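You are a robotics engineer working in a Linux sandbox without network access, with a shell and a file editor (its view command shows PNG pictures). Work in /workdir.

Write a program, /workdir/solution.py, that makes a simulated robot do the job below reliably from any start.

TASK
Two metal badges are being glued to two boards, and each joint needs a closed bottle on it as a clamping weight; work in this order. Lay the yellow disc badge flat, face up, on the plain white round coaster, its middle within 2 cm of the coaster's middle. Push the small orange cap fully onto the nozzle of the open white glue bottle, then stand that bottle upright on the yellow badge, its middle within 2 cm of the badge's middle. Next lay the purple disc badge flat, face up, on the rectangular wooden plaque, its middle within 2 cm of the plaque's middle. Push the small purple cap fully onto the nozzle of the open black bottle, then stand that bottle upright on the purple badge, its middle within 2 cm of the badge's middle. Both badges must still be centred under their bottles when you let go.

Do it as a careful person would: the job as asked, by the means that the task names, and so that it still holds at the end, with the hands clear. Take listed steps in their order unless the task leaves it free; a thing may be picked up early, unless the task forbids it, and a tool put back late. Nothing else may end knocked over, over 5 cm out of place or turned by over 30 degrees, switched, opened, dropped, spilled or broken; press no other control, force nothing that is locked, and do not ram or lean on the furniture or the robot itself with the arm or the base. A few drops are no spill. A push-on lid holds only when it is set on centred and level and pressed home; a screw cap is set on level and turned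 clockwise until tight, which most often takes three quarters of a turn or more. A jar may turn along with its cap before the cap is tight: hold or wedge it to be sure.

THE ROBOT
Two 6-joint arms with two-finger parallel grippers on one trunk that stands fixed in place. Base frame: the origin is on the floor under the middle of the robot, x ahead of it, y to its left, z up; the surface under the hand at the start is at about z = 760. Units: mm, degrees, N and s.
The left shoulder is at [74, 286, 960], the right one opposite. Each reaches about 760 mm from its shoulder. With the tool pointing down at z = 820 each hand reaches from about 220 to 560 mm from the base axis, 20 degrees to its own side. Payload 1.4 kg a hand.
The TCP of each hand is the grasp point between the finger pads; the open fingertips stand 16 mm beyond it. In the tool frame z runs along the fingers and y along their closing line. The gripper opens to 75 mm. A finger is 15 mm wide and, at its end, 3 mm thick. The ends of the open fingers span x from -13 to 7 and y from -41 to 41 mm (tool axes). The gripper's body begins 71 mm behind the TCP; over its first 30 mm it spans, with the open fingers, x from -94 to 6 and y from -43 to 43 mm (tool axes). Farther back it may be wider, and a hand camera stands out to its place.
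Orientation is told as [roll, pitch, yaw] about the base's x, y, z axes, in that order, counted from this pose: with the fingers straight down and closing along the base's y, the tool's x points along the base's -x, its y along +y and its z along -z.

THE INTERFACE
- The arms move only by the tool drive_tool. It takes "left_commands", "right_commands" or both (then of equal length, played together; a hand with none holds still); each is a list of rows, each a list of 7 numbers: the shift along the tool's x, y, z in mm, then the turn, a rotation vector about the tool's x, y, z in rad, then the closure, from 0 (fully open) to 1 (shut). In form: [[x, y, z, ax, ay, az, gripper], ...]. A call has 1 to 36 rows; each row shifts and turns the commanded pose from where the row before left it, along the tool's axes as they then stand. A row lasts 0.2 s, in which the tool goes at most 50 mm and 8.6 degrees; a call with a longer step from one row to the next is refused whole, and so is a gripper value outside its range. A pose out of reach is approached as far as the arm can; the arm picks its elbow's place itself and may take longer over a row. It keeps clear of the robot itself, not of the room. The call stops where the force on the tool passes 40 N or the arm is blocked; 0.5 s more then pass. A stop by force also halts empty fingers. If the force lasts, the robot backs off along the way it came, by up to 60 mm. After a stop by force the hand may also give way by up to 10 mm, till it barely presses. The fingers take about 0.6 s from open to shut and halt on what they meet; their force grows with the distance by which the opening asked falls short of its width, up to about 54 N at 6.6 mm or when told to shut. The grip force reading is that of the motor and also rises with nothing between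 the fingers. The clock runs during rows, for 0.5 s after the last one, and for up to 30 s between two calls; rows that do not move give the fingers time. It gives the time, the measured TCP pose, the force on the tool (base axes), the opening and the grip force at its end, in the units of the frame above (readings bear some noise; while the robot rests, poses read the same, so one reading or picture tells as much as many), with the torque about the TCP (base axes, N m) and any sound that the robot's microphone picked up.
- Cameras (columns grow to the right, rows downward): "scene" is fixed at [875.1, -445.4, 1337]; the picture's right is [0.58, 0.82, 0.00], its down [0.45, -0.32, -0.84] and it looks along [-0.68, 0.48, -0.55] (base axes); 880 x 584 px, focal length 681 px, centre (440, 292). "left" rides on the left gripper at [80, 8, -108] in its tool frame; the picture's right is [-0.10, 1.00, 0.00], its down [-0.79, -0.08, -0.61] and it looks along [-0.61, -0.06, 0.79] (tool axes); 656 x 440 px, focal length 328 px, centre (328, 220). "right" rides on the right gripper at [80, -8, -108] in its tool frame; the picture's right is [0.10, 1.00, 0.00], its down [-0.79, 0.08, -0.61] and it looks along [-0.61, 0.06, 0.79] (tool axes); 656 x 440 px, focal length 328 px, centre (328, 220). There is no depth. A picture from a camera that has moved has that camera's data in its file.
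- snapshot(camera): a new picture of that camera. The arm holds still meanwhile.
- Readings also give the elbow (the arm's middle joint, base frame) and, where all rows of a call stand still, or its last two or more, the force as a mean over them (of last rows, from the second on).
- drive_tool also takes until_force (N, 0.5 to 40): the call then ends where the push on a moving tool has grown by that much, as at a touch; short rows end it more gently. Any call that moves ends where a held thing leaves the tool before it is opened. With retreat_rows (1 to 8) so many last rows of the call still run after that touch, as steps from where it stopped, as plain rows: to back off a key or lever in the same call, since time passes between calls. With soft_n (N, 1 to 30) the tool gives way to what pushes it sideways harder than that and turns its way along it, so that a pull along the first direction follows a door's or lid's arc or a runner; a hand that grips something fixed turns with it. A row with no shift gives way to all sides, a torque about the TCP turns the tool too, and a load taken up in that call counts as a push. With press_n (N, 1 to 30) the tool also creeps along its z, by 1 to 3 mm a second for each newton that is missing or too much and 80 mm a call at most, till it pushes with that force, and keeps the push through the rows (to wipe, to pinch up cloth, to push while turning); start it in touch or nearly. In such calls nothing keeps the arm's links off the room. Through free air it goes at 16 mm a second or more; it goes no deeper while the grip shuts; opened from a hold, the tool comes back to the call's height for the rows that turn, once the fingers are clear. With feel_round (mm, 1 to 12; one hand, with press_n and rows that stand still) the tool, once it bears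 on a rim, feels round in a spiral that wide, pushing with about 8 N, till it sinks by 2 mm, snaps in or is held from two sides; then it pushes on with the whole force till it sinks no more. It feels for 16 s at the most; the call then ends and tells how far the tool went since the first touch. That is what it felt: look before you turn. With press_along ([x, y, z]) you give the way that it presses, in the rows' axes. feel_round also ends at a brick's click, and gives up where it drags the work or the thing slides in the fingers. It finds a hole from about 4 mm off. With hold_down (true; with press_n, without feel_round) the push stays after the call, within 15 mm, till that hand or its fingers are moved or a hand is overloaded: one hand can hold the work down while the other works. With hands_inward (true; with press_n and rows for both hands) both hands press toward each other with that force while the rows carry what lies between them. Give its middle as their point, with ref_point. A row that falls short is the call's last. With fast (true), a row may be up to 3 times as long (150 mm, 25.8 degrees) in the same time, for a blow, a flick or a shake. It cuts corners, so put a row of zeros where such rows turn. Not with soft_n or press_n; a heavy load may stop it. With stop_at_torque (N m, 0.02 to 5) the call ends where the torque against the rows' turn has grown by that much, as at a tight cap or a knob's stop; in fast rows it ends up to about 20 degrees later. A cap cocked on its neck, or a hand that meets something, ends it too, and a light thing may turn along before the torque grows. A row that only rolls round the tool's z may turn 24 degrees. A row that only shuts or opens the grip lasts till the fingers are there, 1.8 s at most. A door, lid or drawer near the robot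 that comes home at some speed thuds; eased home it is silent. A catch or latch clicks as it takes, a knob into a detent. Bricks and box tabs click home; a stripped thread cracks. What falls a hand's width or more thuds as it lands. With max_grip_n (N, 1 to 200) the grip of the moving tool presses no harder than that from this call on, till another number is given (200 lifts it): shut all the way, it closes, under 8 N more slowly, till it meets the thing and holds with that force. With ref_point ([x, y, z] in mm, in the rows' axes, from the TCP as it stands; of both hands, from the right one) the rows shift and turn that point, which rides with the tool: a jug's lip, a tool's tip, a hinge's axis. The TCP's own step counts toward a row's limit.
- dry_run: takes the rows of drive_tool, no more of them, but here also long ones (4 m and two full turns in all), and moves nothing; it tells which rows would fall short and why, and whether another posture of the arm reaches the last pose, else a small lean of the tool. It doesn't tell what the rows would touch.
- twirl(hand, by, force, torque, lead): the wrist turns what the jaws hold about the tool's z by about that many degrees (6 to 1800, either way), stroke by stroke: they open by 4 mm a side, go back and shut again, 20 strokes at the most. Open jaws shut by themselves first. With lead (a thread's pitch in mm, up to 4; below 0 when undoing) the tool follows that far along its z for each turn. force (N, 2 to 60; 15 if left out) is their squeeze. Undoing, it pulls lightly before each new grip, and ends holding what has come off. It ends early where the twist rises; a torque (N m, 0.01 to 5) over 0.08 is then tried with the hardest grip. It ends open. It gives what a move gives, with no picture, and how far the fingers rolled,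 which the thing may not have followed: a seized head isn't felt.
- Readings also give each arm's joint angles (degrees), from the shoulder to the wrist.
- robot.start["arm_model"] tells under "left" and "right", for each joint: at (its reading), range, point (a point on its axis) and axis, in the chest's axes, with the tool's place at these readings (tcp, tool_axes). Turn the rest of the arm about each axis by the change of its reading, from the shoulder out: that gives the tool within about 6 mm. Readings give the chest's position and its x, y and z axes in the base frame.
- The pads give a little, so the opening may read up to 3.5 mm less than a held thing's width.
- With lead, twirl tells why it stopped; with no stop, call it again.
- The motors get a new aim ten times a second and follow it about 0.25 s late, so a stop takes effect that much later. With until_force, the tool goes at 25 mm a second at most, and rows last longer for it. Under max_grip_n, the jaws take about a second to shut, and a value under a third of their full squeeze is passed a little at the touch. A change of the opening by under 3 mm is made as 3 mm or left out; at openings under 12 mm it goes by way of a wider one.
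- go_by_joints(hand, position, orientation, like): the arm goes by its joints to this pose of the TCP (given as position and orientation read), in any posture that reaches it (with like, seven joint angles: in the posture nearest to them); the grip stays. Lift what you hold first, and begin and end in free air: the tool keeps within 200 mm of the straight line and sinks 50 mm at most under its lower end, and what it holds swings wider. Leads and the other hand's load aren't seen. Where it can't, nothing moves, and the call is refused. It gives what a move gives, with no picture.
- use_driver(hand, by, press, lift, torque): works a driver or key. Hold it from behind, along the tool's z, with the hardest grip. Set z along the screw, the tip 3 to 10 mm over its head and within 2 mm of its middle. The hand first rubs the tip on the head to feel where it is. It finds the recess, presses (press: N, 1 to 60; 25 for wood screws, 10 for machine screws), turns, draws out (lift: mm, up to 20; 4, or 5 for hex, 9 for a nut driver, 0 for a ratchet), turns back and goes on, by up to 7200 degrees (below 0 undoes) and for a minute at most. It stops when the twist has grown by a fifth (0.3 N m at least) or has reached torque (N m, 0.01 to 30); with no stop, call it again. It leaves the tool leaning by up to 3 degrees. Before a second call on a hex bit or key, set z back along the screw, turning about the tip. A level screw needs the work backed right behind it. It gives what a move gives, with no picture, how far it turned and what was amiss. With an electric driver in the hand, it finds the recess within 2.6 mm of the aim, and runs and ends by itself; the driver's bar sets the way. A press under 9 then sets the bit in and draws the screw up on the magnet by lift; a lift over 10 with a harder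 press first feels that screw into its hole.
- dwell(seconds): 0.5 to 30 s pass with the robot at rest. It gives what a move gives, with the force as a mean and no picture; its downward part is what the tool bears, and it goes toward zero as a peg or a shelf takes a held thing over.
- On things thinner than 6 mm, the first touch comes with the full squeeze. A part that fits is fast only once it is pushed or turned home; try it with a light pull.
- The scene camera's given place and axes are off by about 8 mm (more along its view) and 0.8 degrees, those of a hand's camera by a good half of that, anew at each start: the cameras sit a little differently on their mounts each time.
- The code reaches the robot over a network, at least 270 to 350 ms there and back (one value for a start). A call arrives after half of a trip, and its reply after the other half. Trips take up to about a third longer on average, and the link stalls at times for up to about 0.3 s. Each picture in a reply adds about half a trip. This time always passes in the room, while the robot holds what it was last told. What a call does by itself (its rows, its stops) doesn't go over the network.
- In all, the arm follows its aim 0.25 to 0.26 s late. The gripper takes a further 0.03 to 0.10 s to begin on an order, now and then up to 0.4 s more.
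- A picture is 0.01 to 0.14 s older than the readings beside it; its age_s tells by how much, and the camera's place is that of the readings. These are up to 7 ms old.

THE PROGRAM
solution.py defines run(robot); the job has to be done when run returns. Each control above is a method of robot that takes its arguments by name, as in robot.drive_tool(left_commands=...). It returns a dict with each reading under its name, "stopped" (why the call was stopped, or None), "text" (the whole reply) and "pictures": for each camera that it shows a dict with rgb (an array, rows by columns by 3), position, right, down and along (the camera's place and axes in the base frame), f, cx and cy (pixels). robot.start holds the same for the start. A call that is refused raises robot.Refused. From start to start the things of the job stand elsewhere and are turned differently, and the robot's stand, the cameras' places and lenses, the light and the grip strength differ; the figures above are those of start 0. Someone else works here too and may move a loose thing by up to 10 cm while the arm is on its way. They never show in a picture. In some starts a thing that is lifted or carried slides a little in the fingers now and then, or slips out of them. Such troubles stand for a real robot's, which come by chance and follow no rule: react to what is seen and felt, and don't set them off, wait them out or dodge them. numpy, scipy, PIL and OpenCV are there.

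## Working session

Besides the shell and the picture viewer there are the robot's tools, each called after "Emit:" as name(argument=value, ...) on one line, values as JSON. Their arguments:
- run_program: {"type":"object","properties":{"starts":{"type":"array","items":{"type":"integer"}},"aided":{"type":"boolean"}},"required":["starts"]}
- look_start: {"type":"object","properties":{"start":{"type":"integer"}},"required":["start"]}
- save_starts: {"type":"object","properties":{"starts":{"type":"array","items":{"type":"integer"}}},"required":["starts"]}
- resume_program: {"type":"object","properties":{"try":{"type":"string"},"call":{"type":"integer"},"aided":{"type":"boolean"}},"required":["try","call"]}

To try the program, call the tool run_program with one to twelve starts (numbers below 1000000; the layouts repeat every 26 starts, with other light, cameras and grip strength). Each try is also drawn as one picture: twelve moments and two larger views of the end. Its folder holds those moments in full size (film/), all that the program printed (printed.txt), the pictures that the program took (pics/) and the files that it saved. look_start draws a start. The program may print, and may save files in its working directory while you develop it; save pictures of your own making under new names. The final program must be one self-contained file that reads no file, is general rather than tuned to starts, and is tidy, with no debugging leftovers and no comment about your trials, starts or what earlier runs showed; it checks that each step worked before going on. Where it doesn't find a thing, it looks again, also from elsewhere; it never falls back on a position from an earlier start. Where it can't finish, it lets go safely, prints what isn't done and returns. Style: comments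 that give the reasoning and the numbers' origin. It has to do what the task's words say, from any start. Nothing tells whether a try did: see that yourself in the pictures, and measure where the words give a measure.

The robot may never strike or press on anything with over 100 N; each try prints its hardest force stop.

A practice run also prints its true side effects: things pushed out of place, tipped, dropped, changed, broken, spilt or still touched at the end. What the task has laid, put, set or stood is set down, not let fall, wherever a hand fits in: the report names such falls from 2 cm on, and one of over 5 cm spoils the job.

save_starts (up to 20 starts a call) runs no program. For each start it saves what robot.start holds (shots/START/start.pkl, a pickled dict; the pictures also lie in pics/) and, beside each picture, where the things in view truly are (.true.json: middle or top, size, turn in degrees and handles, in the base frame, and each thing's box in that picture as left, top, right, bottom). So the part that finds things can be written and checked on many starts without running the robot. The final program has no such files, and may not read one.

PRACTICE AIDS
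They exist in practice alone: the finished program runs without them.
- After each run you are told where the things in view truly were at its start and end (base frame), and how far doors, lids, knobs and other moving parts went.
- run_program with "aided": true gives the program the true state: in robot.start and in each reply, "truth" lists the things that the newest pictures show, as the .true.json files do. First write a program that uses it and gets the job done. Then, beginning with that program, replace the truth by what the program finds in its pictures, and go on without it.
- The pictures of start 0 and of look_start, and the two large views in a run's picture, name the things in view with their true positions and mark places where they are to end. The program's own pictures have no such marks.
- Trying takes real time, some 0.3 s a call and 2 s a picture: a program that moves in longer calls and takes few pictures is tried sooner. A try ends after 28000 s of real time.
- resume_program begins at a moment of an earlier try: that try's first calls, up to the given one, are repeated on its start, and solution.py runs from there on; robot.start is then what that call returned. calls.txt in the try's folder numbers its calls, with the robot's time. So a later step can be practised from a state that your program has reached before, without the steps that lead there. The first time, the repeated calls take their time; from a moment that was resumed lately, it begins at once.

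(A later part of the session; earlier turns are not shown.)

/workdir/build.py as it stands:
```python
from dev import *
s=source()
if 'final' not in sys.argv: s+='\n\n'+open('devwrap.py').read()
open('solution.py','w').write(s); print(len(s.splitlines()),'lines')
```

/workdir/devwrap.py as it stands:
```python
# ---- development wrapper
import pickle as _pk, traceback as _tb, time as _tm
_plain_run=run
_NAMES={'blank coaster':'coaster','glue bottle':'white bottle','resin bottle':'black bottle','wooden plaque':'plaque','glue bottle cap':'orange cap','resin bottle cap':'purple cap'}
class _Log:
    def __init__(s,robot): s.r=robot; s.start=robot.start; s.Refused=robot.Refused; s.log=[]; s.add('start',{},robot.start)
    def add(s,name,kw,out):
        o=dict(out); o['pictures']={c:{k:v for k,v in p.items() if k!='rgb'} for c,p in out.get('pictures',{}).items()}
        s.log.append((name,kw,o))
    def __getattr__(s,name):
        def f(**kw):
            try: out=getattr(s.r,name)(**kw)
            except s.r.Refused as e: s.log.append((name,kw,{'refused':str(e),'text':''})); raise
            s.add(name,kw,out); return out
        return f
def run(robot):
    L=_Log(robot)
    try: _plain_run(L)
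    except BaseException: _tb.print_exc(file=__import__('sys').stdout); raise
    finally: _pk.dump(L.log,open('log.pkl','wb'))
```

View /workdir/runs/032_start139/film.png

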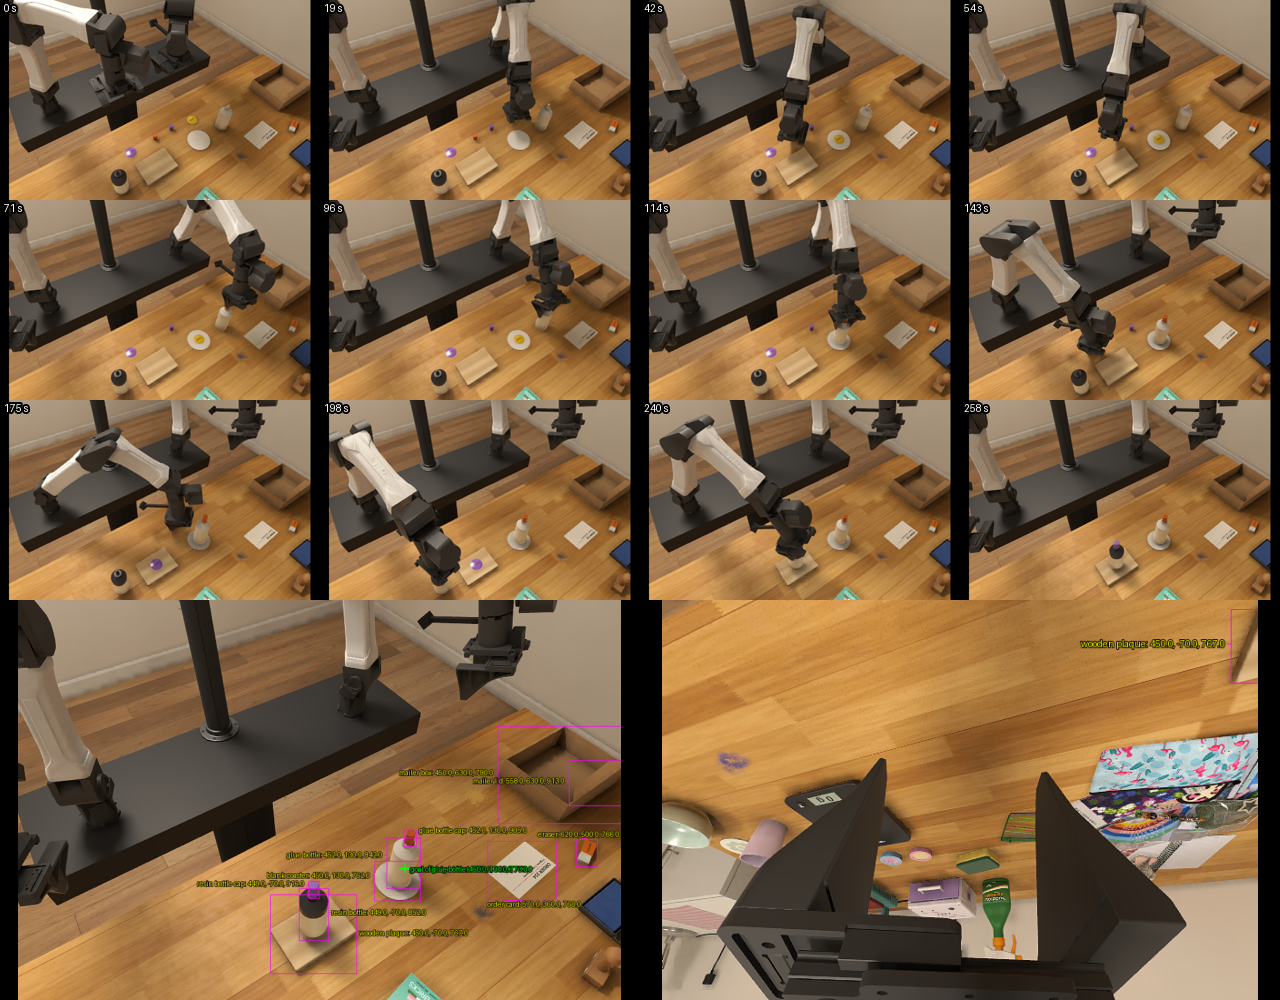

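Emit:
run_program(starts=[30011,41234,52777,63890,174502,285613,396724,507835,618946,729057,830168,941279])

```text
start 30011: the program ran to its end; ended at 265 s after 152 calls; force stops 0; side effects: none; picture: runs/033_start30011/film.png
truly, at the start (base frame, mm): badge blank middle [360.0, 120.0, 763.0], turned -90.0 degrees; blank coaster middle [450.0, 80.0, 762.0], turned -90.0 degrees; glue bottle middle [450.0, 200.0, 832.0], turned -90.0 degrees; badge blank middle [350.0, -170.0, 763.0], turned -90.0 degrees; wooden plaque middle [450.0, -120.0, 767.0], turned -90.0 degrees; resin bottle middle [450.0, -260.0, 832.0], turned -90.0 degrees; glue bottle cap middle [350.0, -60.0, 773.0], turned -90.0 degrees; resin bottle cap middle [350.0, 20.0, 773.0], turned -90.0 degrees; flamingo pencil pouch flap middle [640.0, -228.0, 773.0], turned to -0.0 degrees (shut 0.0, open 40.0); toy brick box middle [659.0, -52.0, 775.0], turned -170.0 degrees
truly, at the end (base frame, mm): badge blank middle [456.0, 79.0, 767.0], turned -89.0 degrees; blank coaster middle [450.0, 80.0, 762.0], turned -90.0 degrees; glue bottle middle [457.0, 77.0, 842.0], turned -105.0 degrees; badge blank middle [450.0, -120.0, 777.0], turned -90.0 degrees; wooden plaque middle [450.0, -120.0, 767.0], turned -90.0 degrees; resin bottle middle [449.0, -120.0, 852.0], turned -71.0 degrees; mailer lid middle [558.0, 580.0, 913.0], turned to 105.0 degrees (shut 0.0, open 115.0); mailer box middle [450.0, 580.0, 790.0], turned -90.0 degrees; resin bottle cap middle [449.0, -120.0, 916.0], turned -102.0 degrees; glue bottle cap middle [457.0, 77.0, 905.0], turned -68.0 degrees; order card middle [570.0, 310.0, 760.0], turned -86.0 degrees; eraser middle [620.0, 450.0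, 766.0], turned -70.0 degrees
truly, parts that move: flamingo pencil pouch flap turns from 0 (shut) to 40 (open) degrees: -0 at the start, -0 to -0 on the way, -0 at the end; flamingo pencil pouch zip slider slides from 0 (shut) to 209 (open) mm: 0 at the start, 0 to 0 on the way, 0 at the end; mailer lid turns from 0 (shut) to 115 (open) degrees: 105 at the start, 105 to 105 on the way, 105 at the end
Bringing the yellow badge to the coaster.
Setback: the yellow badge has been moved.
Bringing the yellow badge to the coaster.
Bringing the orange cap to the white bottle.
Bringing the white bottle to the yellow badge.
Bringing the purple badge to the plaque.
Bringing the purple cap to the black bottle.
Bringing the black bottle to the purple badge.
Done: both badges are centred on their boards, each under its closed bottle.

start 41234: the program ran to its end; ended at 244 s after 147 calls; force stops 0; side effects: none; picture: runs/033_start41234/film.png
truly, at the start (base frame, mm): badge blank middle [310.0, 120.0, 763.0], turned -90.0 degrees; blank coaster middle [400.0, 80.0, 762.0], turned -90.0 degrees; glue bottle middle [400.0, 200.0, 832.0], turned -90.0 degrees; badge blank middle [300.0, -170.0, 763.0], turned -90.0 degrees; wooden plaque middle [400.0, -120.0, 767.0], turned -90.0 degrees; resin bottle middle [400.0, -260.0, 832.0], turned -90.0 degrees; glue bottle cap middle [300.0, -60.0, 773.0], turned -90.0 degrees; resin bottle cap middle [300.0, 20.0, 773.0], turned -90.0 degrees; flamingo pencil pouch flap middle [590.0, -228.0, 773.0], turned to -0.0 degrees (shut 0.0, open 40.0); toy brick box middle [609.0, -52.0, 775.0], turned -170.0 degrees; square highlighter middle [631.0, -100.0, 767.0], turned 87.0 degrees; flamingo pencil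 pouch zip slider middle [646.0, -131.0, 785.0], slid to 0.0 (shut 0.0, open 209.0); square highlighter middle [640.0, -112.0, 767.0], turned 88.0 degrees; order card middle [520.0, 310.0, 760.0], turned -86.0 degrees; wrapped leopard purse middle [652.0, -162.0, 772.0], turned -90.0 degrees
truly, at the end (base frame, mm): badge blank middle [401.0, 81.0, 767.0], turned -87.0 degrees; blank coaster middle [400.0, 80.0, 762.0], turned -90.0 degrees; glue bottle middle [404.0, 79.0, 842.0], turned -107.0 degrees; badge blank middle [399.0, -121.0, 777.0], turned -91.0 degrees; wooden plaque middle [400.0, -120.0, 767.0], turned -90.0 degrees; resin bottle middle [401.0, -120.0, 852.0], turned -69.0 degrees; mailer lid middle [508.0, 580.0, 913.0], turned to 105.0 degrees (shut 0.0, open 115.0); mailer box middle [400.0, 580.0, 790.0], turned -90.0 degrees; resin bottle cap middle [401.0, -120.0, 916.0], turned -102.0 degrees; order card middle [520.0, 310.0, 760.0], turned -86.0 degrees; glue bottle cap middle [404.0, 79.0, 905.0], turned -66.0 degrees; eraser middle [570.0, 450.0, 766.0], turned -70.0 degrees; flamingo pencil pouch flap middle [590.0, -228.0, 773.0], turned to -0.0 degrees (shut 0.0, open 40.0)
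truly, parts that move: flamingo pencil pouch flap turns from 0 (shut) to 40 (open) degrees: -0 at the start, -0 to -0 on the way, -0 at the end; flamingo pencil pouch zip slider slides from 0 (shut) to 209 (open) mm: 0 at the start, 0 to 0 on the way, 0 at the end; mailer lid turns from 0 (shut) to 115 (open) degrees: 105 at the start, 105 to 105 on the way, 105 at the end
Bringing the yellow badge to the coaster.
Bringing the orange cap to the white bottle.
Bringing the white bottle to the yellow badge.
Bringing the purple badge to the plaque.
Bringing the purple cap to the black bottle.
Bringing the black bottle to the purple badge.
Done: both badges are centred on their boards, each under its closed bottle.

start 52777: the program ran to its end; ended at 254 s after 148 calls; force stops 0; side effects: none; picture: runs/033_start52777/film.png
truly, at the start (base frame, mm): badge blank middle [360.0, 220.0, 763.0], turned -90.0 degrees; blank coaster middle [450.0, 180.0, 762.0], turned -90.0 degrees; glue bottle middle [450.0, 300.0, 832.0], turned -90.0 degrees; badge blank middle [350.0, -70.0, 763.0], turned -90.0 degrees; wooden plaque middle [450.0, -20.0, 767.0], turned -90.0 degrees; resin bottle middle [450.0, -160.0, 832.0], turned -90.0 degrees; resin bottle cap middle [350.0, 120.0, 773.0], turned -90.0 degrees; glue bottle cap middle [350.0, 40.0, 773.0], turned -90.0 degrees; order card middle [570.0, 410.0, 760.0], turned -86.0 degrees
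truly, at the end (base frame, mm): badge blank middle [451.0, 181.0, 767.0], turned -80.0 degrees; blank coaster middle [450.0, 180.0, 762.0], turned -90.0 degrees; glue bottle middle [450.0, 181.0, 842.0], turned -108.0 degrees; wooden plaque middle [450.0, -20.0, 767.0], turned -90.0 degrees; resin bottle middle [451.0, -20.0, 852.0], turned -74.0 degrees; glue bottle cap middle [450.0, 181.0, 905.0], turned -66.0 degrees; order card middle [570.0, 410.0, 760.0], turned -86.0 degrees; resin bottle cap middle [451.0, -20.0, 916.0], turned -98.0 degrees
truly, parts that move: flamingo pencil pouch zip slider slides from 0 (shut) to 209 (open) mm: 0 at the start, 0 to 0 on the way, 0 at the end; flamingo pencil pouch flap turns from 0 (shut) to 40 (open) degrees: -0 at the start, -0 to -0 on the way, -0 at the end; mailer lid turns from 0 (shut) to 115 (open) degrees: 105 at the start, 105 to 105 on the way, 105 at the end
Bringing the yellow badge to the coaster.
Bringing the orange cap to the white bottle.
Bringing the white bottle to the yellow badge.
Bringing the purple badge to the plaque.
Bringing the purple cap to the black bottle.
Bringing the black bottle to the purple badge.
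Done: both badges are centred on their boards, each under its closed bottle.

start 63890: the program ran to its end; ended at 250 s after 145 calls; force stops 0; side effects: none; picture: runs/033_start63890/film.png
truly, at the start (base frame, mm): badge blank middle [360.0, 170.0, 763.0], turned -90.0 degrees; blank coaster middle [450.0, 130.0, 762.0], turned -90.0 degrees; glue bottle middle [450.0, 250.0, 832.0], turned -90.0 degrees; badge blank middle [350.0, -120.0, 763.0], turned -90.0 degrees; wooden plaque middle [450.0, -70.0, 767.0], turned -90.0 degrees; resin bottle middle [450.0, -210.0, 832.0], turned -90.0 degrees; resin bottle cap middle [350.0, 70.0, 773.0], turned -90.0 degrees; glue bottle cap middle [350.0, -10.0, 773.0], turned -90.0 degrees; flamingo pencil pouch flap middle [640.0, -178.0, 773.0], turned to -0.0 degrees (shut 0.0, open 40.0); order card middle [570.0, 360.0, 760.0], turned -86.0 degrees; toy brick box middle [659.0, -2.0, 775.0], turned -170.0 degrees
truly, at the end (base frame, mm): badge blank middle [451.0, 130.0, 767.0], turned -90.0 degrees; blank coaster middle [450.0, 130.0, 762.0], turned -90.0 degrees; glue bottle middle [452.0, 129.0, 842.0], turned -106.0 degrees; badge blank middle [449.0, -71.0, 777.0], turned -91.0 degrees; wooden plaque middle [450.0, -70.0, 767.0], turned -90.0 degrees; resin bottle middle [449.0, -70.0, 852.0], turned -73.0 degrees; glue bottle cap middle [452.0, 128.0, 905.0], turned -67.0 degrees; order card middle [570.0, 360.0, 760.0], turned -86.0 degrees; resin bottle cap middle [449.0, -70.0, 916.0], turned -98.0 degrees
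truly, parts that move: flamingo pencil pouch flap turns from 0 (shut) to 40 (open) degrees: -0 at the start, -0 to -0 on the way, -0 at the end; flamingo pencil pouch zip slider slides from 0 (shut) to 209 (open) mm: 0 at the start, 0 to 0 on the way, 0 at the end; mailer lid turns from 0 (shut) to 115 (open) degrees: 105 at the start, 105 to 105 on the way, 105 at the end
Bringing the yellow badge to the coaster.
Bringing the orange cap to the white bottle.
Bringing the white bottle to the yellow badge.
Bringing the purple badge to the plaque.
Bringing the purple cap to the black bottle.
Bringing the black bottle to the purple badge.
Done: both badges are centred on their boards, each under its closed bottle.

start 174502: the program ran to its end; ended at 254 s after 144 calls; force stops 0; side effects: none; picture: runs/033_start174502/film.png
truly, at the start (base frame, mm): badge blank middle [410.0, 220.0, 763.0], turned -90.0 degrees; blank coaster middle [500.0, 180.0, 762.0], turned -90.0 degrees; glue bottle middle [500.0, 300.0, 832.0], turned -90.0 degrees; badge blank middle [400.0, -70.0, 763.0], turned -90.0 degrees; wooden plaque middle [500.0, -20.0, 767.0], turned -90.0 degrees; resin bottle middle [500.0, -160.0, 832.0], turned -90.0 degrees; glue bottle cap middle [400.0, 40.0, 773.0], turned -90.0 degrees; resin bottle cap middle [400.0, 120.0, 773.0], turned -90.0 degrees; mailer box middle [500.0, 680.0, 790.0], turned -90.0 degrees; mailer lid middle [608.0, 680.0, 913.0], turned to 105.0 degrees (shut 0.0, open 115.0)
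truly, at the end (base frame, mm): badge blank middle [499.0, 180.0, 767.0], turned -80.0 degrees; blank coaster middle [500.0, 180.0, 762.0], turned -90.0 degrees; glue bottle middle [502.0, 179.0, 842.0], turned -106.0 degrees; badge blank middle [501.0, -20.0, 777.0], turned -93.0 degrees; wooden plaque middle [500.0, -20.0, 767.0], turned -90.0 degrees; resin bottle middle [501.0, -19.0, 852.0], turned -75.0 degrees; glue bottle cap middle [502.0, 179.0, 905.0], turned -66.0 degrees; order card middle [620.0, 410.0, 760.0], turned -86.0 degrees; mailer box middle [500.0, 680.0, 790.0], turned -90.0 degrees; mailer lid middle [608.0, 680.0, 913.0], turned to 105.0 degrees (shut 0.0, open 115.0); resin bottle cap middle [500.0, -19.0, 916.0], turned -108.0 degrees
truly, parts that move: mailer lid turns from 0 (shut) to 115 (open) degrees: 105 at the start, 105 to 105 on the way, 105 at the end; flamingo pencil pouch zip slider slides from 0 (shut) to 209 (open) mm: 0 at the start, 0 to 0 on the way, 0 at the end; flamingo pencil pouch flap turns from 0 (shut) to 40 (open) degrees: -0 at the start, -0 to -0 on the way, -0 at the end
Bringing the yellow badge to the coaster.
Bringing the orange cap to the white bottle.
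Bringing the white bottle to the yellow badge.
Bringing the purple badge to the plaque.
Bringing the purple cap to the black bottle.
Bringing the black bottle to the purple badge.
Done: both badges are centred on their boards, each under its closed bottle.

start 285613: the program ran to its end; ended at 247 s after 143 calls; force stops 0; side effects: none; picture: runs/033_start285613/film.png
truly, at the start (base frame, mm): badge blank middle [360.0, 220.0, 763.0], turned -90.0 degrees; blank coaster middle [450.0, 180.0, 762.0], turned -90.0 degrees; glue bottle middle [450.0, 300.0, 832.0], turned -90.0 degrees; badge blank middle [350.0, -70.0, 763.0], turned -90.0 degrees; wooden plaque middle [450.0, -20.0, 767.0], turned -90.0 degrees; resin bottle middle [450.0, -160.0, 832.0], turned -90.0 degrees; resin bottle cap middle [350.0, 120.0, 773.0], turned -90.0 degrees; glue bottle cap middle [350.0, 40.0, 773.0], turned -90.0 degrees; flamingo pencil pouch flap middle [640.0, -128.0, 773.0], turned to -0.0 degrees (shut 0.0, open 40.0); order card middle [570.0, 410.0, 760.0], turned -86.0 degrees
truly, at the end (base frame, mm): badge blank middle [449.0, 179.0, 767.0], turned -81.0 degrees; blank coaster middle [450.0, 180.0, 762.0], turned -90.0 degrees; glue bottle middle [451.0, 179.0, 842.0], turned -107.0 degrees; wooden plaque middle [450.0, -20.0, 767.0], turned -90.0 degrees; resin bottle middle [452.0, -20.0, 852.0], turned -74.0 degrees; glue bottle cap middle [451.0, 179.0, 905.0], turned -65.0 degrees; order card middle [570.0, 410.0, 760.0], turned -86.0 degrees; resin bottle cap middle [452.0, -20.0, 916.0], turned -95.0 degrees
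truly, parts that move: flamingo pencil pouch flap turns from 0 (shut) to 40 (open) degrees: -0 at the start, -0 to -0 on the way, -0 at the end; flamingo pencil pouch zip slider slides from 0 (shut) to 209 (open) mm: 0 at the start, 0 to 0 on the way, 0 at the end; mailer lid turns from 0 (shut) to 115 (open) degrees: 105 at the start, 105 to 105 on the way, 105 at the end
Bringing the yellow badge to the coaster.
Bringing the orange cap to the white bottle.
Bringing the white bottle to the yellow badge.
Bringing the purple badge to the plaque.
Bringing the purple cap to the black bottle.
Bringing the black bottle to the purple badge.
Done: both badges are centred on their boards, each under its closed bottle.

start 396724: the program ran to its end; ended at 245 s after 141 calls; force stops 0; side effects: none; picture: runs/033_start396724/film.png
truly, at the start (base frame, mm): badge blank middle [410.0, 220.0, 763.0], turned -90.0 degrees; blank coaster middle [500.0, 180.0, 762.0], turned -90.0 degrees; glue bottle middle [500.0, 300.0, 832.0], turned -90.0 degrees; badge blank middle [400.0, -70.0, 763.0], turned -90.0 degrees; wooden plaque middle [500.0, -20.0, 767.0], turned -90.0 degrees; resin bottle middle [500.0, -160.0, 832.0], turned -90.0 degrees; resin bottle cap middle [400.0, 120.0, 773.0], turned -90.0 degrees; glue bottle cap middle [400.0, 40.0, 773.0], turned -90.0 degrees
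truly, at the end (base frame, mm): badge blank middle [500.0, 179.0, 767.0], turned -80.0 degrees; blank coaster middle [500.0, 180.0, 762.0], turned -90.0 degrees; glue bottle middle [502.0, 179.0, 842.0], turned -106.0 degrees; wooden plaque middle [500.0, -20.0, 767.0], turned -90.0 degrees; resin bottle middle [502.0, -21.0, 852.0], turned -75.0 degrees; glue bottle cap middle [502.0, 179.0, 905.0], turned -67.0 degrees; order card middle [620.0, 410.0, 760.0], turned -86.0 degrees; mailer box middle [500.0, 680.0, 790.0], turned -90.0 degrees; mailer lid middle [608.0, 680.0, 913.0], turned to 105.0 degrees (shut 0.0, open 115.0); resin bottle cap middle [502.0, -21.0, 916.0], turned -108.0 degrees
truly, parts that move: flamingo pencil pouch zip slider slides from 0 (shut) to 209 (open) mm: 0 at the start, 0 to 0 on the way, 0 at the end; flamingo pencil pouch flap turns from 0 (shut) to 40 (open) degrees: -0 at the start, -0 to -0 on the way, -0 at the end; mailer lid turns from 0 (shut) to 115 (open) degrees: 105 at the start, 105 to 105 on the way, 105 at the end
Bringing the yellow badge to the coaster.
Bringing the orange cap to the white bottle.
Bringing the white bottle to the yellow badge.
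Bringing the purple badge to the plaque.
Bringing the purple cap to the black bottle.
Bringing the black bottle to the purple badge.
Done: both badges are centred on their boards, each under its closed bottle.

start 507835: the program ran to its end; ended at 239 s after 144 calls; force stops 0; side effects: none; picture: runs/033_start507835/film.png
truly, at the start (base frame, mm): badge blank middle [360.0, 220.0, 763.0], turned -90.0 degrees; blank coaster middle [450.0, 180.0, 762.0], turned -90.0 degrees; glue bottle middle [450.0, 300.0, 832.0], turned -90.0 degrees; badge blank middle [350.0, -70.0, 763.0], turned -90.0 degrees; wooden plaque middle [450.0, -20.0, 767.0], turned -90.0 degrees; resin bottle middle [450.0, -160.0, 832.0], turned -90.0 degrees; glue bottle cap middle [350.0, 40.0, 773.0], turned -90.0 degrees; resin bottle cap middle [350.0, 120.0, 773.0], turned -90.0 degrees; order card middle [570.0, 410.0, 760.0], turned -86.0 degrees; flamingo pencil pouch flap middle [640.0, -128.0, 773.0], turned to -0.0 degrees (shut 0.0, open 40.0)
truly, at the end (base frame, mm): badge blank middle [450.0, 180.0, 767.0], turned -80.0 degrees; blank coaster middle [450.0, 180.0, 762.0], turned -90.0 degrees; glue bottle middle [453.0, 179.0, 842.0], turned -107.0 degrees; wooden plaque middle [450.0, -20.0, 767.0], turned -90.0 degrees; resin bottle middle [450.0, -22.0, 852.0], turned -75.0 degrees; glue bottle cap middle [453.0, 179.0, 905.0], turned -67.0 degrees; order card middle [570.0, 410.0, 760.0], turned -86.0 degrees; mailer lid middle [558.0, 680.0, 913.0], turned to 105.0 degrees (shut 0.0, open 115.0); mailer box middle [450.0, 680.0, 790.0], turned -90.0 degrees; resin bottle cap middle [450.0, -22.0, 916.0], turned -88.0 degrees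; eraser middle [620.0, 550.0, 766.0], turned -70.0 degrees
truly, parts that move: flamingo pencil pouch flap turns from 0 (shut) to 40 (open) degrees: -0 at the start, -0 to -0 on the way, -0 at the end; flamingo pencil pouch zip slider slides from 0 (shut) to 209 (open) mm: 0 at the start, 0 to 0 on the way, 0 at the end; mailer lid turns from 0 (shut) to 115 (open) degrees: 105 at the start, 105 to 105 on the way, 105 at the end
Bringing the yellow badge to the coaster.
Bringing the orange cap to the white bottle.
Bringing the white bottle to the yellow badge.
Bringing the purple badge to the plaque.
Bringing the purple cap to the black bottle.
Bringing the black bottle to the purple badge.
Done: both badges are centred on their boards, each under its closed bottle.

start 618946: the program ran to its end; ended at 248 s after 141 calls; force stops 0; side effects: none; picture: runs/033_start618946/film.png
truly, at the start (base frame, mm): badge blank middle [410.0, 220.0, 763.0], turned -90.0 degrees; blank coaster middle [500.0, 180.0, 762.0], turned -90.0 degrees; glue bottle middle [500.0, 300.0, 832.0], turned -90.0 degrees; badge blank middle [400.0, -70.0, 763.0], turned -90.0 degrees; wooden plaque middle [500.0, -20.0, 767.0], turned -90.0 degrees; resin bottle middle [500.0, -160.0, 832.0], turned -90.0 degrees; resin bottle cap middle [400.0, 120.0, 773.0], turned -90.0 degrees; glue bottle cap middle [400.0, 40.0, 773.0], turned -90.0 degrees; order card middle [620.0, 410.0, 760.0], turned -86.0 degrees
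truly, at the end (base frame, mm): badge blank middle [502.0, 179.0, 767.0], turned -80.0 degrees; blank coaster middle [500.0, 180.0, 762.0], turned -90.0 degrees; glue bottle middle [503.0, 178.0, 842.0], turned -103.0 degrees; wooden plaque middle [500.0, -20.0, 767.0], turned -90.0 degrees; resin bottle middle [500.0, -20.0, 852.0], turned -75.0 degrees; glue bottle cap middle [503.0, 178.0, 905.0], turned -65.0 degrees; order card middle [620.0, 410.0, 760.0], turned -86.0 degrees; mailer box middle [500.0, 680.0, 790.0], turned -90.0 degrees; resin bottle cap middle [500.0, -20.0, 916.0], turned -109.0 degrees
truly, parts that move: flamingo pencil pouch zip slider slides from 0 (shut) to 209 (open) mm: 0 at the start, 0 to 0 on the way, 0 at the end; flamingo pencil pouch flap turns from 0 (shut) to 40 (open) degrees: -0 at the start, -0 to -0 on the way, -0 at the end; mailer lid turns from 0 (shut) to 115 (open) degrees: 105 at the start, 105 to 105 on the way, 105 at the end
Bringing the yellow badge to the coaster.
Bringing the orange cap to the white bottle.
Bringing the white bottle to the yellow badge.
Bringing the purple badge to the plaque.
Bringing the purple cap to the black bottle.
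Bringing the black bottle to the purple badge.
Done: both badges are centred on their boards, each under its closed bottle.

start 729057: the program ran to its end; ended at 267 s after 153 calls; force stops 0; side effects: none; picture: runs/033_start729057/film.png
truly, at the start (base frame, mm): badge blank middle [410.0, 120.0, 763.0], turned -90.0 degrees; blank coaster middle [500.0, 80.0, 762.0], turned -90.0 degrees; glue bottle middle [500.0, 200.0, 832.0], turned -90.0 degrees; badge blank middle [400.0, -170.0, 763.0], turned -90.0 degrees; wooden plaque middle [500.0, -120.0, 767.0], turned -90.0 degrees; resin bottle middle [500.0, -260.0, 832.0], turned -90.0 degrees; glue bottle cap middle [400.0, -60.0, 773.0], turned -90.0 degrees; resin bottle cap middle [400.0, 20.0, 773.0], turned -90.0 degrees; mailer box middle [500.0, 580.0, 790.0], turned -90.0 degrees; mailer lid middle [608.0, 580.0, 913.0], turned to 105.0 degrees (shut 0.0, open 115.0)
truly, at the end (base frame, mm): badge blank middle [502.0, 80.0, 767.0], turned -90.0 degrees; blank coaster middle [500.0, 80.0, 762.0], turned -90.0 degrees; glue bottle middle [503.0, 79.0, 842.0], turned -103.0 degrees; badge blank middle [500.0, -118.0, 777.0], turned -89.0 degrees; wooden plaque middle [500.0, -120.0, 767.0], turned -90.0 degrees; resin bottle middle [500.0, -118.0, 852.0], turned -72.0 degrees; resin bottle cap middle [500.0, -118.0, 916.0], turned -99.0 degrees; glue bottle cap middle [503.0, 79.0, 905.0], turned -70.0 degrees; order card middle [620.0, 310.0, 760.0], turned -86.0 degrees
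truly, parts that move: mailer lid turns from 0 (shut) to 115 (open) degrees: 105 at the start, 105 to 105 on the way, 105 at the end; flamingo pencil pouch zip slider slides from 0 (shut) to 209 (open) mm: 0 at the start, 0 to 0 on the way, 0 at the end; flamingo pencil pouch flap turns from 0 (shut) to 40 (open) degrees: -0 at the start, -0 to -0 on the way, -0 at the end
Bringing the yellow badge to the coaster.
Bringing the orange cap to the white bottle.
Bringing the white bottle to the yellow badge.
Bringing the purple badge to the plaque.
Bringing the purple cap to the black bottle.
Bringing the black bottle to the purple badge.
Done: both badges are centred on their boards, each under its closed bottle.

start 830168: the program ran to its end; ended at 248 s after 143 calls; force stops 0; side effects: none; picture: runs/033_start830168/film.png
truly, at the start (base frame, mm): badge blank middle [410.0, 220.0, 763.0], turned -90.0 degrees; blank coaster middle [500.0, 180.0, 762.0], turned -90.0 degrees; glue bottle middle [500.0, 300.0, 832.0], turned -90.0 degrees; badge blank middle [400.0, -70.0, 763.0], turned -90.0 degrees; wooden plaque middle [500.0, -20.0, 767.0], turned -90.0 degrees; resin bottle middle [500.0, -160.0, 832.0], turned -90.0 degrees; resin bottle cap middle [400.0, 120.0, 773.0], turned -90.0 degrees; glue bottle cap middle [400.0, 40.0, 773.0], turned -90.0 degrees
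truly, at the end (base frame, mm): badge blank middle [500.0, 181.0, 767.0], turned -80.0 degrees; blank coaster middle [500.0, 180.0, 762.0], turned -90.0 degrees; glue bottle middle [503.0, 180.0, 842.0], turned -106.0 degrees; wooden plaque middle [500.0, -20.0, 767.0], turned -90.0 degrees; resin bottle middle [502.0, -20.0, 852.0], turned -75.0 degrees; glue bottle cap middle [503.0, 180.0, 905.0], turned -67.0 degrees; order card middle [620.0, 410.0, 760.0], turned -86.0 degrees; mailer lid middle [608.0, 680.0, 913.0], turned to 105.0 degrees (shut 0.0, open 115.0)
truly, parts that move: flamingo pencil pouch zip slider slides from 0 (shut) to 209 (open) mm: 0 at the start, 0 to 0 on the way, 0 at the end; flamingo pencil pouch flap turns from 0 (shut) to 40 (open) degrees: -0 at the start, -0 to -0 on the way, -0 at the end; mailer lid turns from 0 (shut) to 115 (open) degrees: 105 at the start, 105 to 105 on the way, 105 at the end
Bringing the yellow badge to the coaster.
Bringing the orange cap to the white bottle.
Bringing the white bottle to the yellow badge.
Bringing the purple badge to the plaque.
Bringing the purple cap to the black bottle.
Bringing the black bottle to the purple badge.
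Done: both badges are centred on their boards, each under its closed bottle.

start 941279: the program ran to its end; ended at 293 s after 169 calls; force stops 0; side effects: none; picture: runs/033_start941279/film.png
truly, at the start (base frame, mm): badge blank middle [460.0, 170.0, 763.0], turned -90.0 degrees; blank coaster middle [550.0, 130.0, 762.0], turned -90.0 degrees; glue bottle middle [550.0, 250.0, 832.0], turned -90.0 degrees; badge blank middle [450.0, -120.0, 763.0], turned -90.0 degrees; wooden plaque middle [550.0, -70.0, 767.0], turned -90.0 degrees; resin bottle middle [550.0, -210.0, 832.0], turned -90.0 degrees; glue bottle cap middle [450.0, -10.0, 773.0], turned -90.0 degrees; resin bottle cap middle [450.0, 70.0, 773.0], turned -90.0 degrees; mailer box middle [550.0, 630.0, 790.0], turned -90.0 degrees; mailer lid middle [658.0, 630.0, 913.0], turned to 105.0 degrees (shut 0.0, open 115.0)
truly, at the end (base frame, mm): badge blank middle [551.0, 128.0, 767.0], turned -79.0 degrees; blank coaster middle [550.0, 128.0, 762.0], turned -90.0 degrees; glue bottle middle [551.0, 127.0, 842.0], turned -101.0 degrees; badge blank middle [551.0, -69.0, 777.0], turned -89.0 degrees; wooden plaque middle [550.0, -70.0, 767.0], turned -90.0 degrees; resin bottle middle [554.0, -67.0, 852.0], turned -73.0 degrees; glue bottle cap middle [551.0, 127.0, 905.0], turned -68.0 degrees; resin bottle cap middle [554.0, -67.0, 916.0], turned -106.0 degrees
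truly, parts that move: mailer lid turns from 0 (shut) to 115 (open) degrees: 105 at the start, 105 to 105 on the way, 105 at the end; flamingo pencil pouch zip slider slides from 0 (shut) to 209 (open) mm: 0 at the start, 0 to 0 on the way, 0 at the end; flamingo pencil pouch flap turns from 0 (shut) to 40 (open) degrees: -0 at the start, -0 to -0 on the way, -0 at the end
Bringing the yellow badge to the coaster.
Bringing the orange cap to the white bottle.
Bringing the white bottle to the yellow badge.
Bringing the purple badge to the plaque.
Bringing the purple cap to the black bottle.
Bringing the black bottle to the purple badge.
Setback: the black bottle has slid in the fingers.
Bringing the black bottle to the purple badge.
Done: both badges are centred on their boards, each under its closed bottle.
```

```bash
cd /workdir && python3 build.py final && python3 lint.py; awk 'length>120' solution.py; wc -l solution.py; ls
```

```text
1771 lines
unused def run
attrs never read set()
1771 solution.py
build.py
cal0.py
cal1.py
cal2.py
cal3.py
cal4.py
cams.pkl
colors.py
colors2.py
colors3.py
colors4.py
colors5.py
colors6.py
colors7.py
deaf.py
dev.py
devwrap.py
dump.py
e1.py
e2.py
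e3.py
e4.py
ed.py
exp_base.py
fing.pkl
fing.py
held1.pkl
inject.py
kin.py
lags.npy
lint.py
mont.py
pics
replay.py
runs
shapecal.py
shots
show.py
solution.py
src
src_v1
src_v2
src_v3
src_v4
src_v5
start0
t_close.py
t_dq.py
t_dry.py
t_events.py
t_f2.py
t_fallen.py
t_first.py
t_fric.py
t_held.py
t_held_collect.py
t_heldview.py
t_hollow.py
t_lag.py
t_lag2.py
t_lag3.py
t_ly2.py
t_lying.py
t_margin.py
t_moved.py
t_outlook.py
t_ov.py
t_pics.py
t_plaque.py
t_prof.py
t_rack.py
t_reach.py
t_rings.py
t_slide.py
t_stiff.py
t_survey.py
t_travel.py
t_true.py
tipdrop.py
tones.pkl
vis0.py
```

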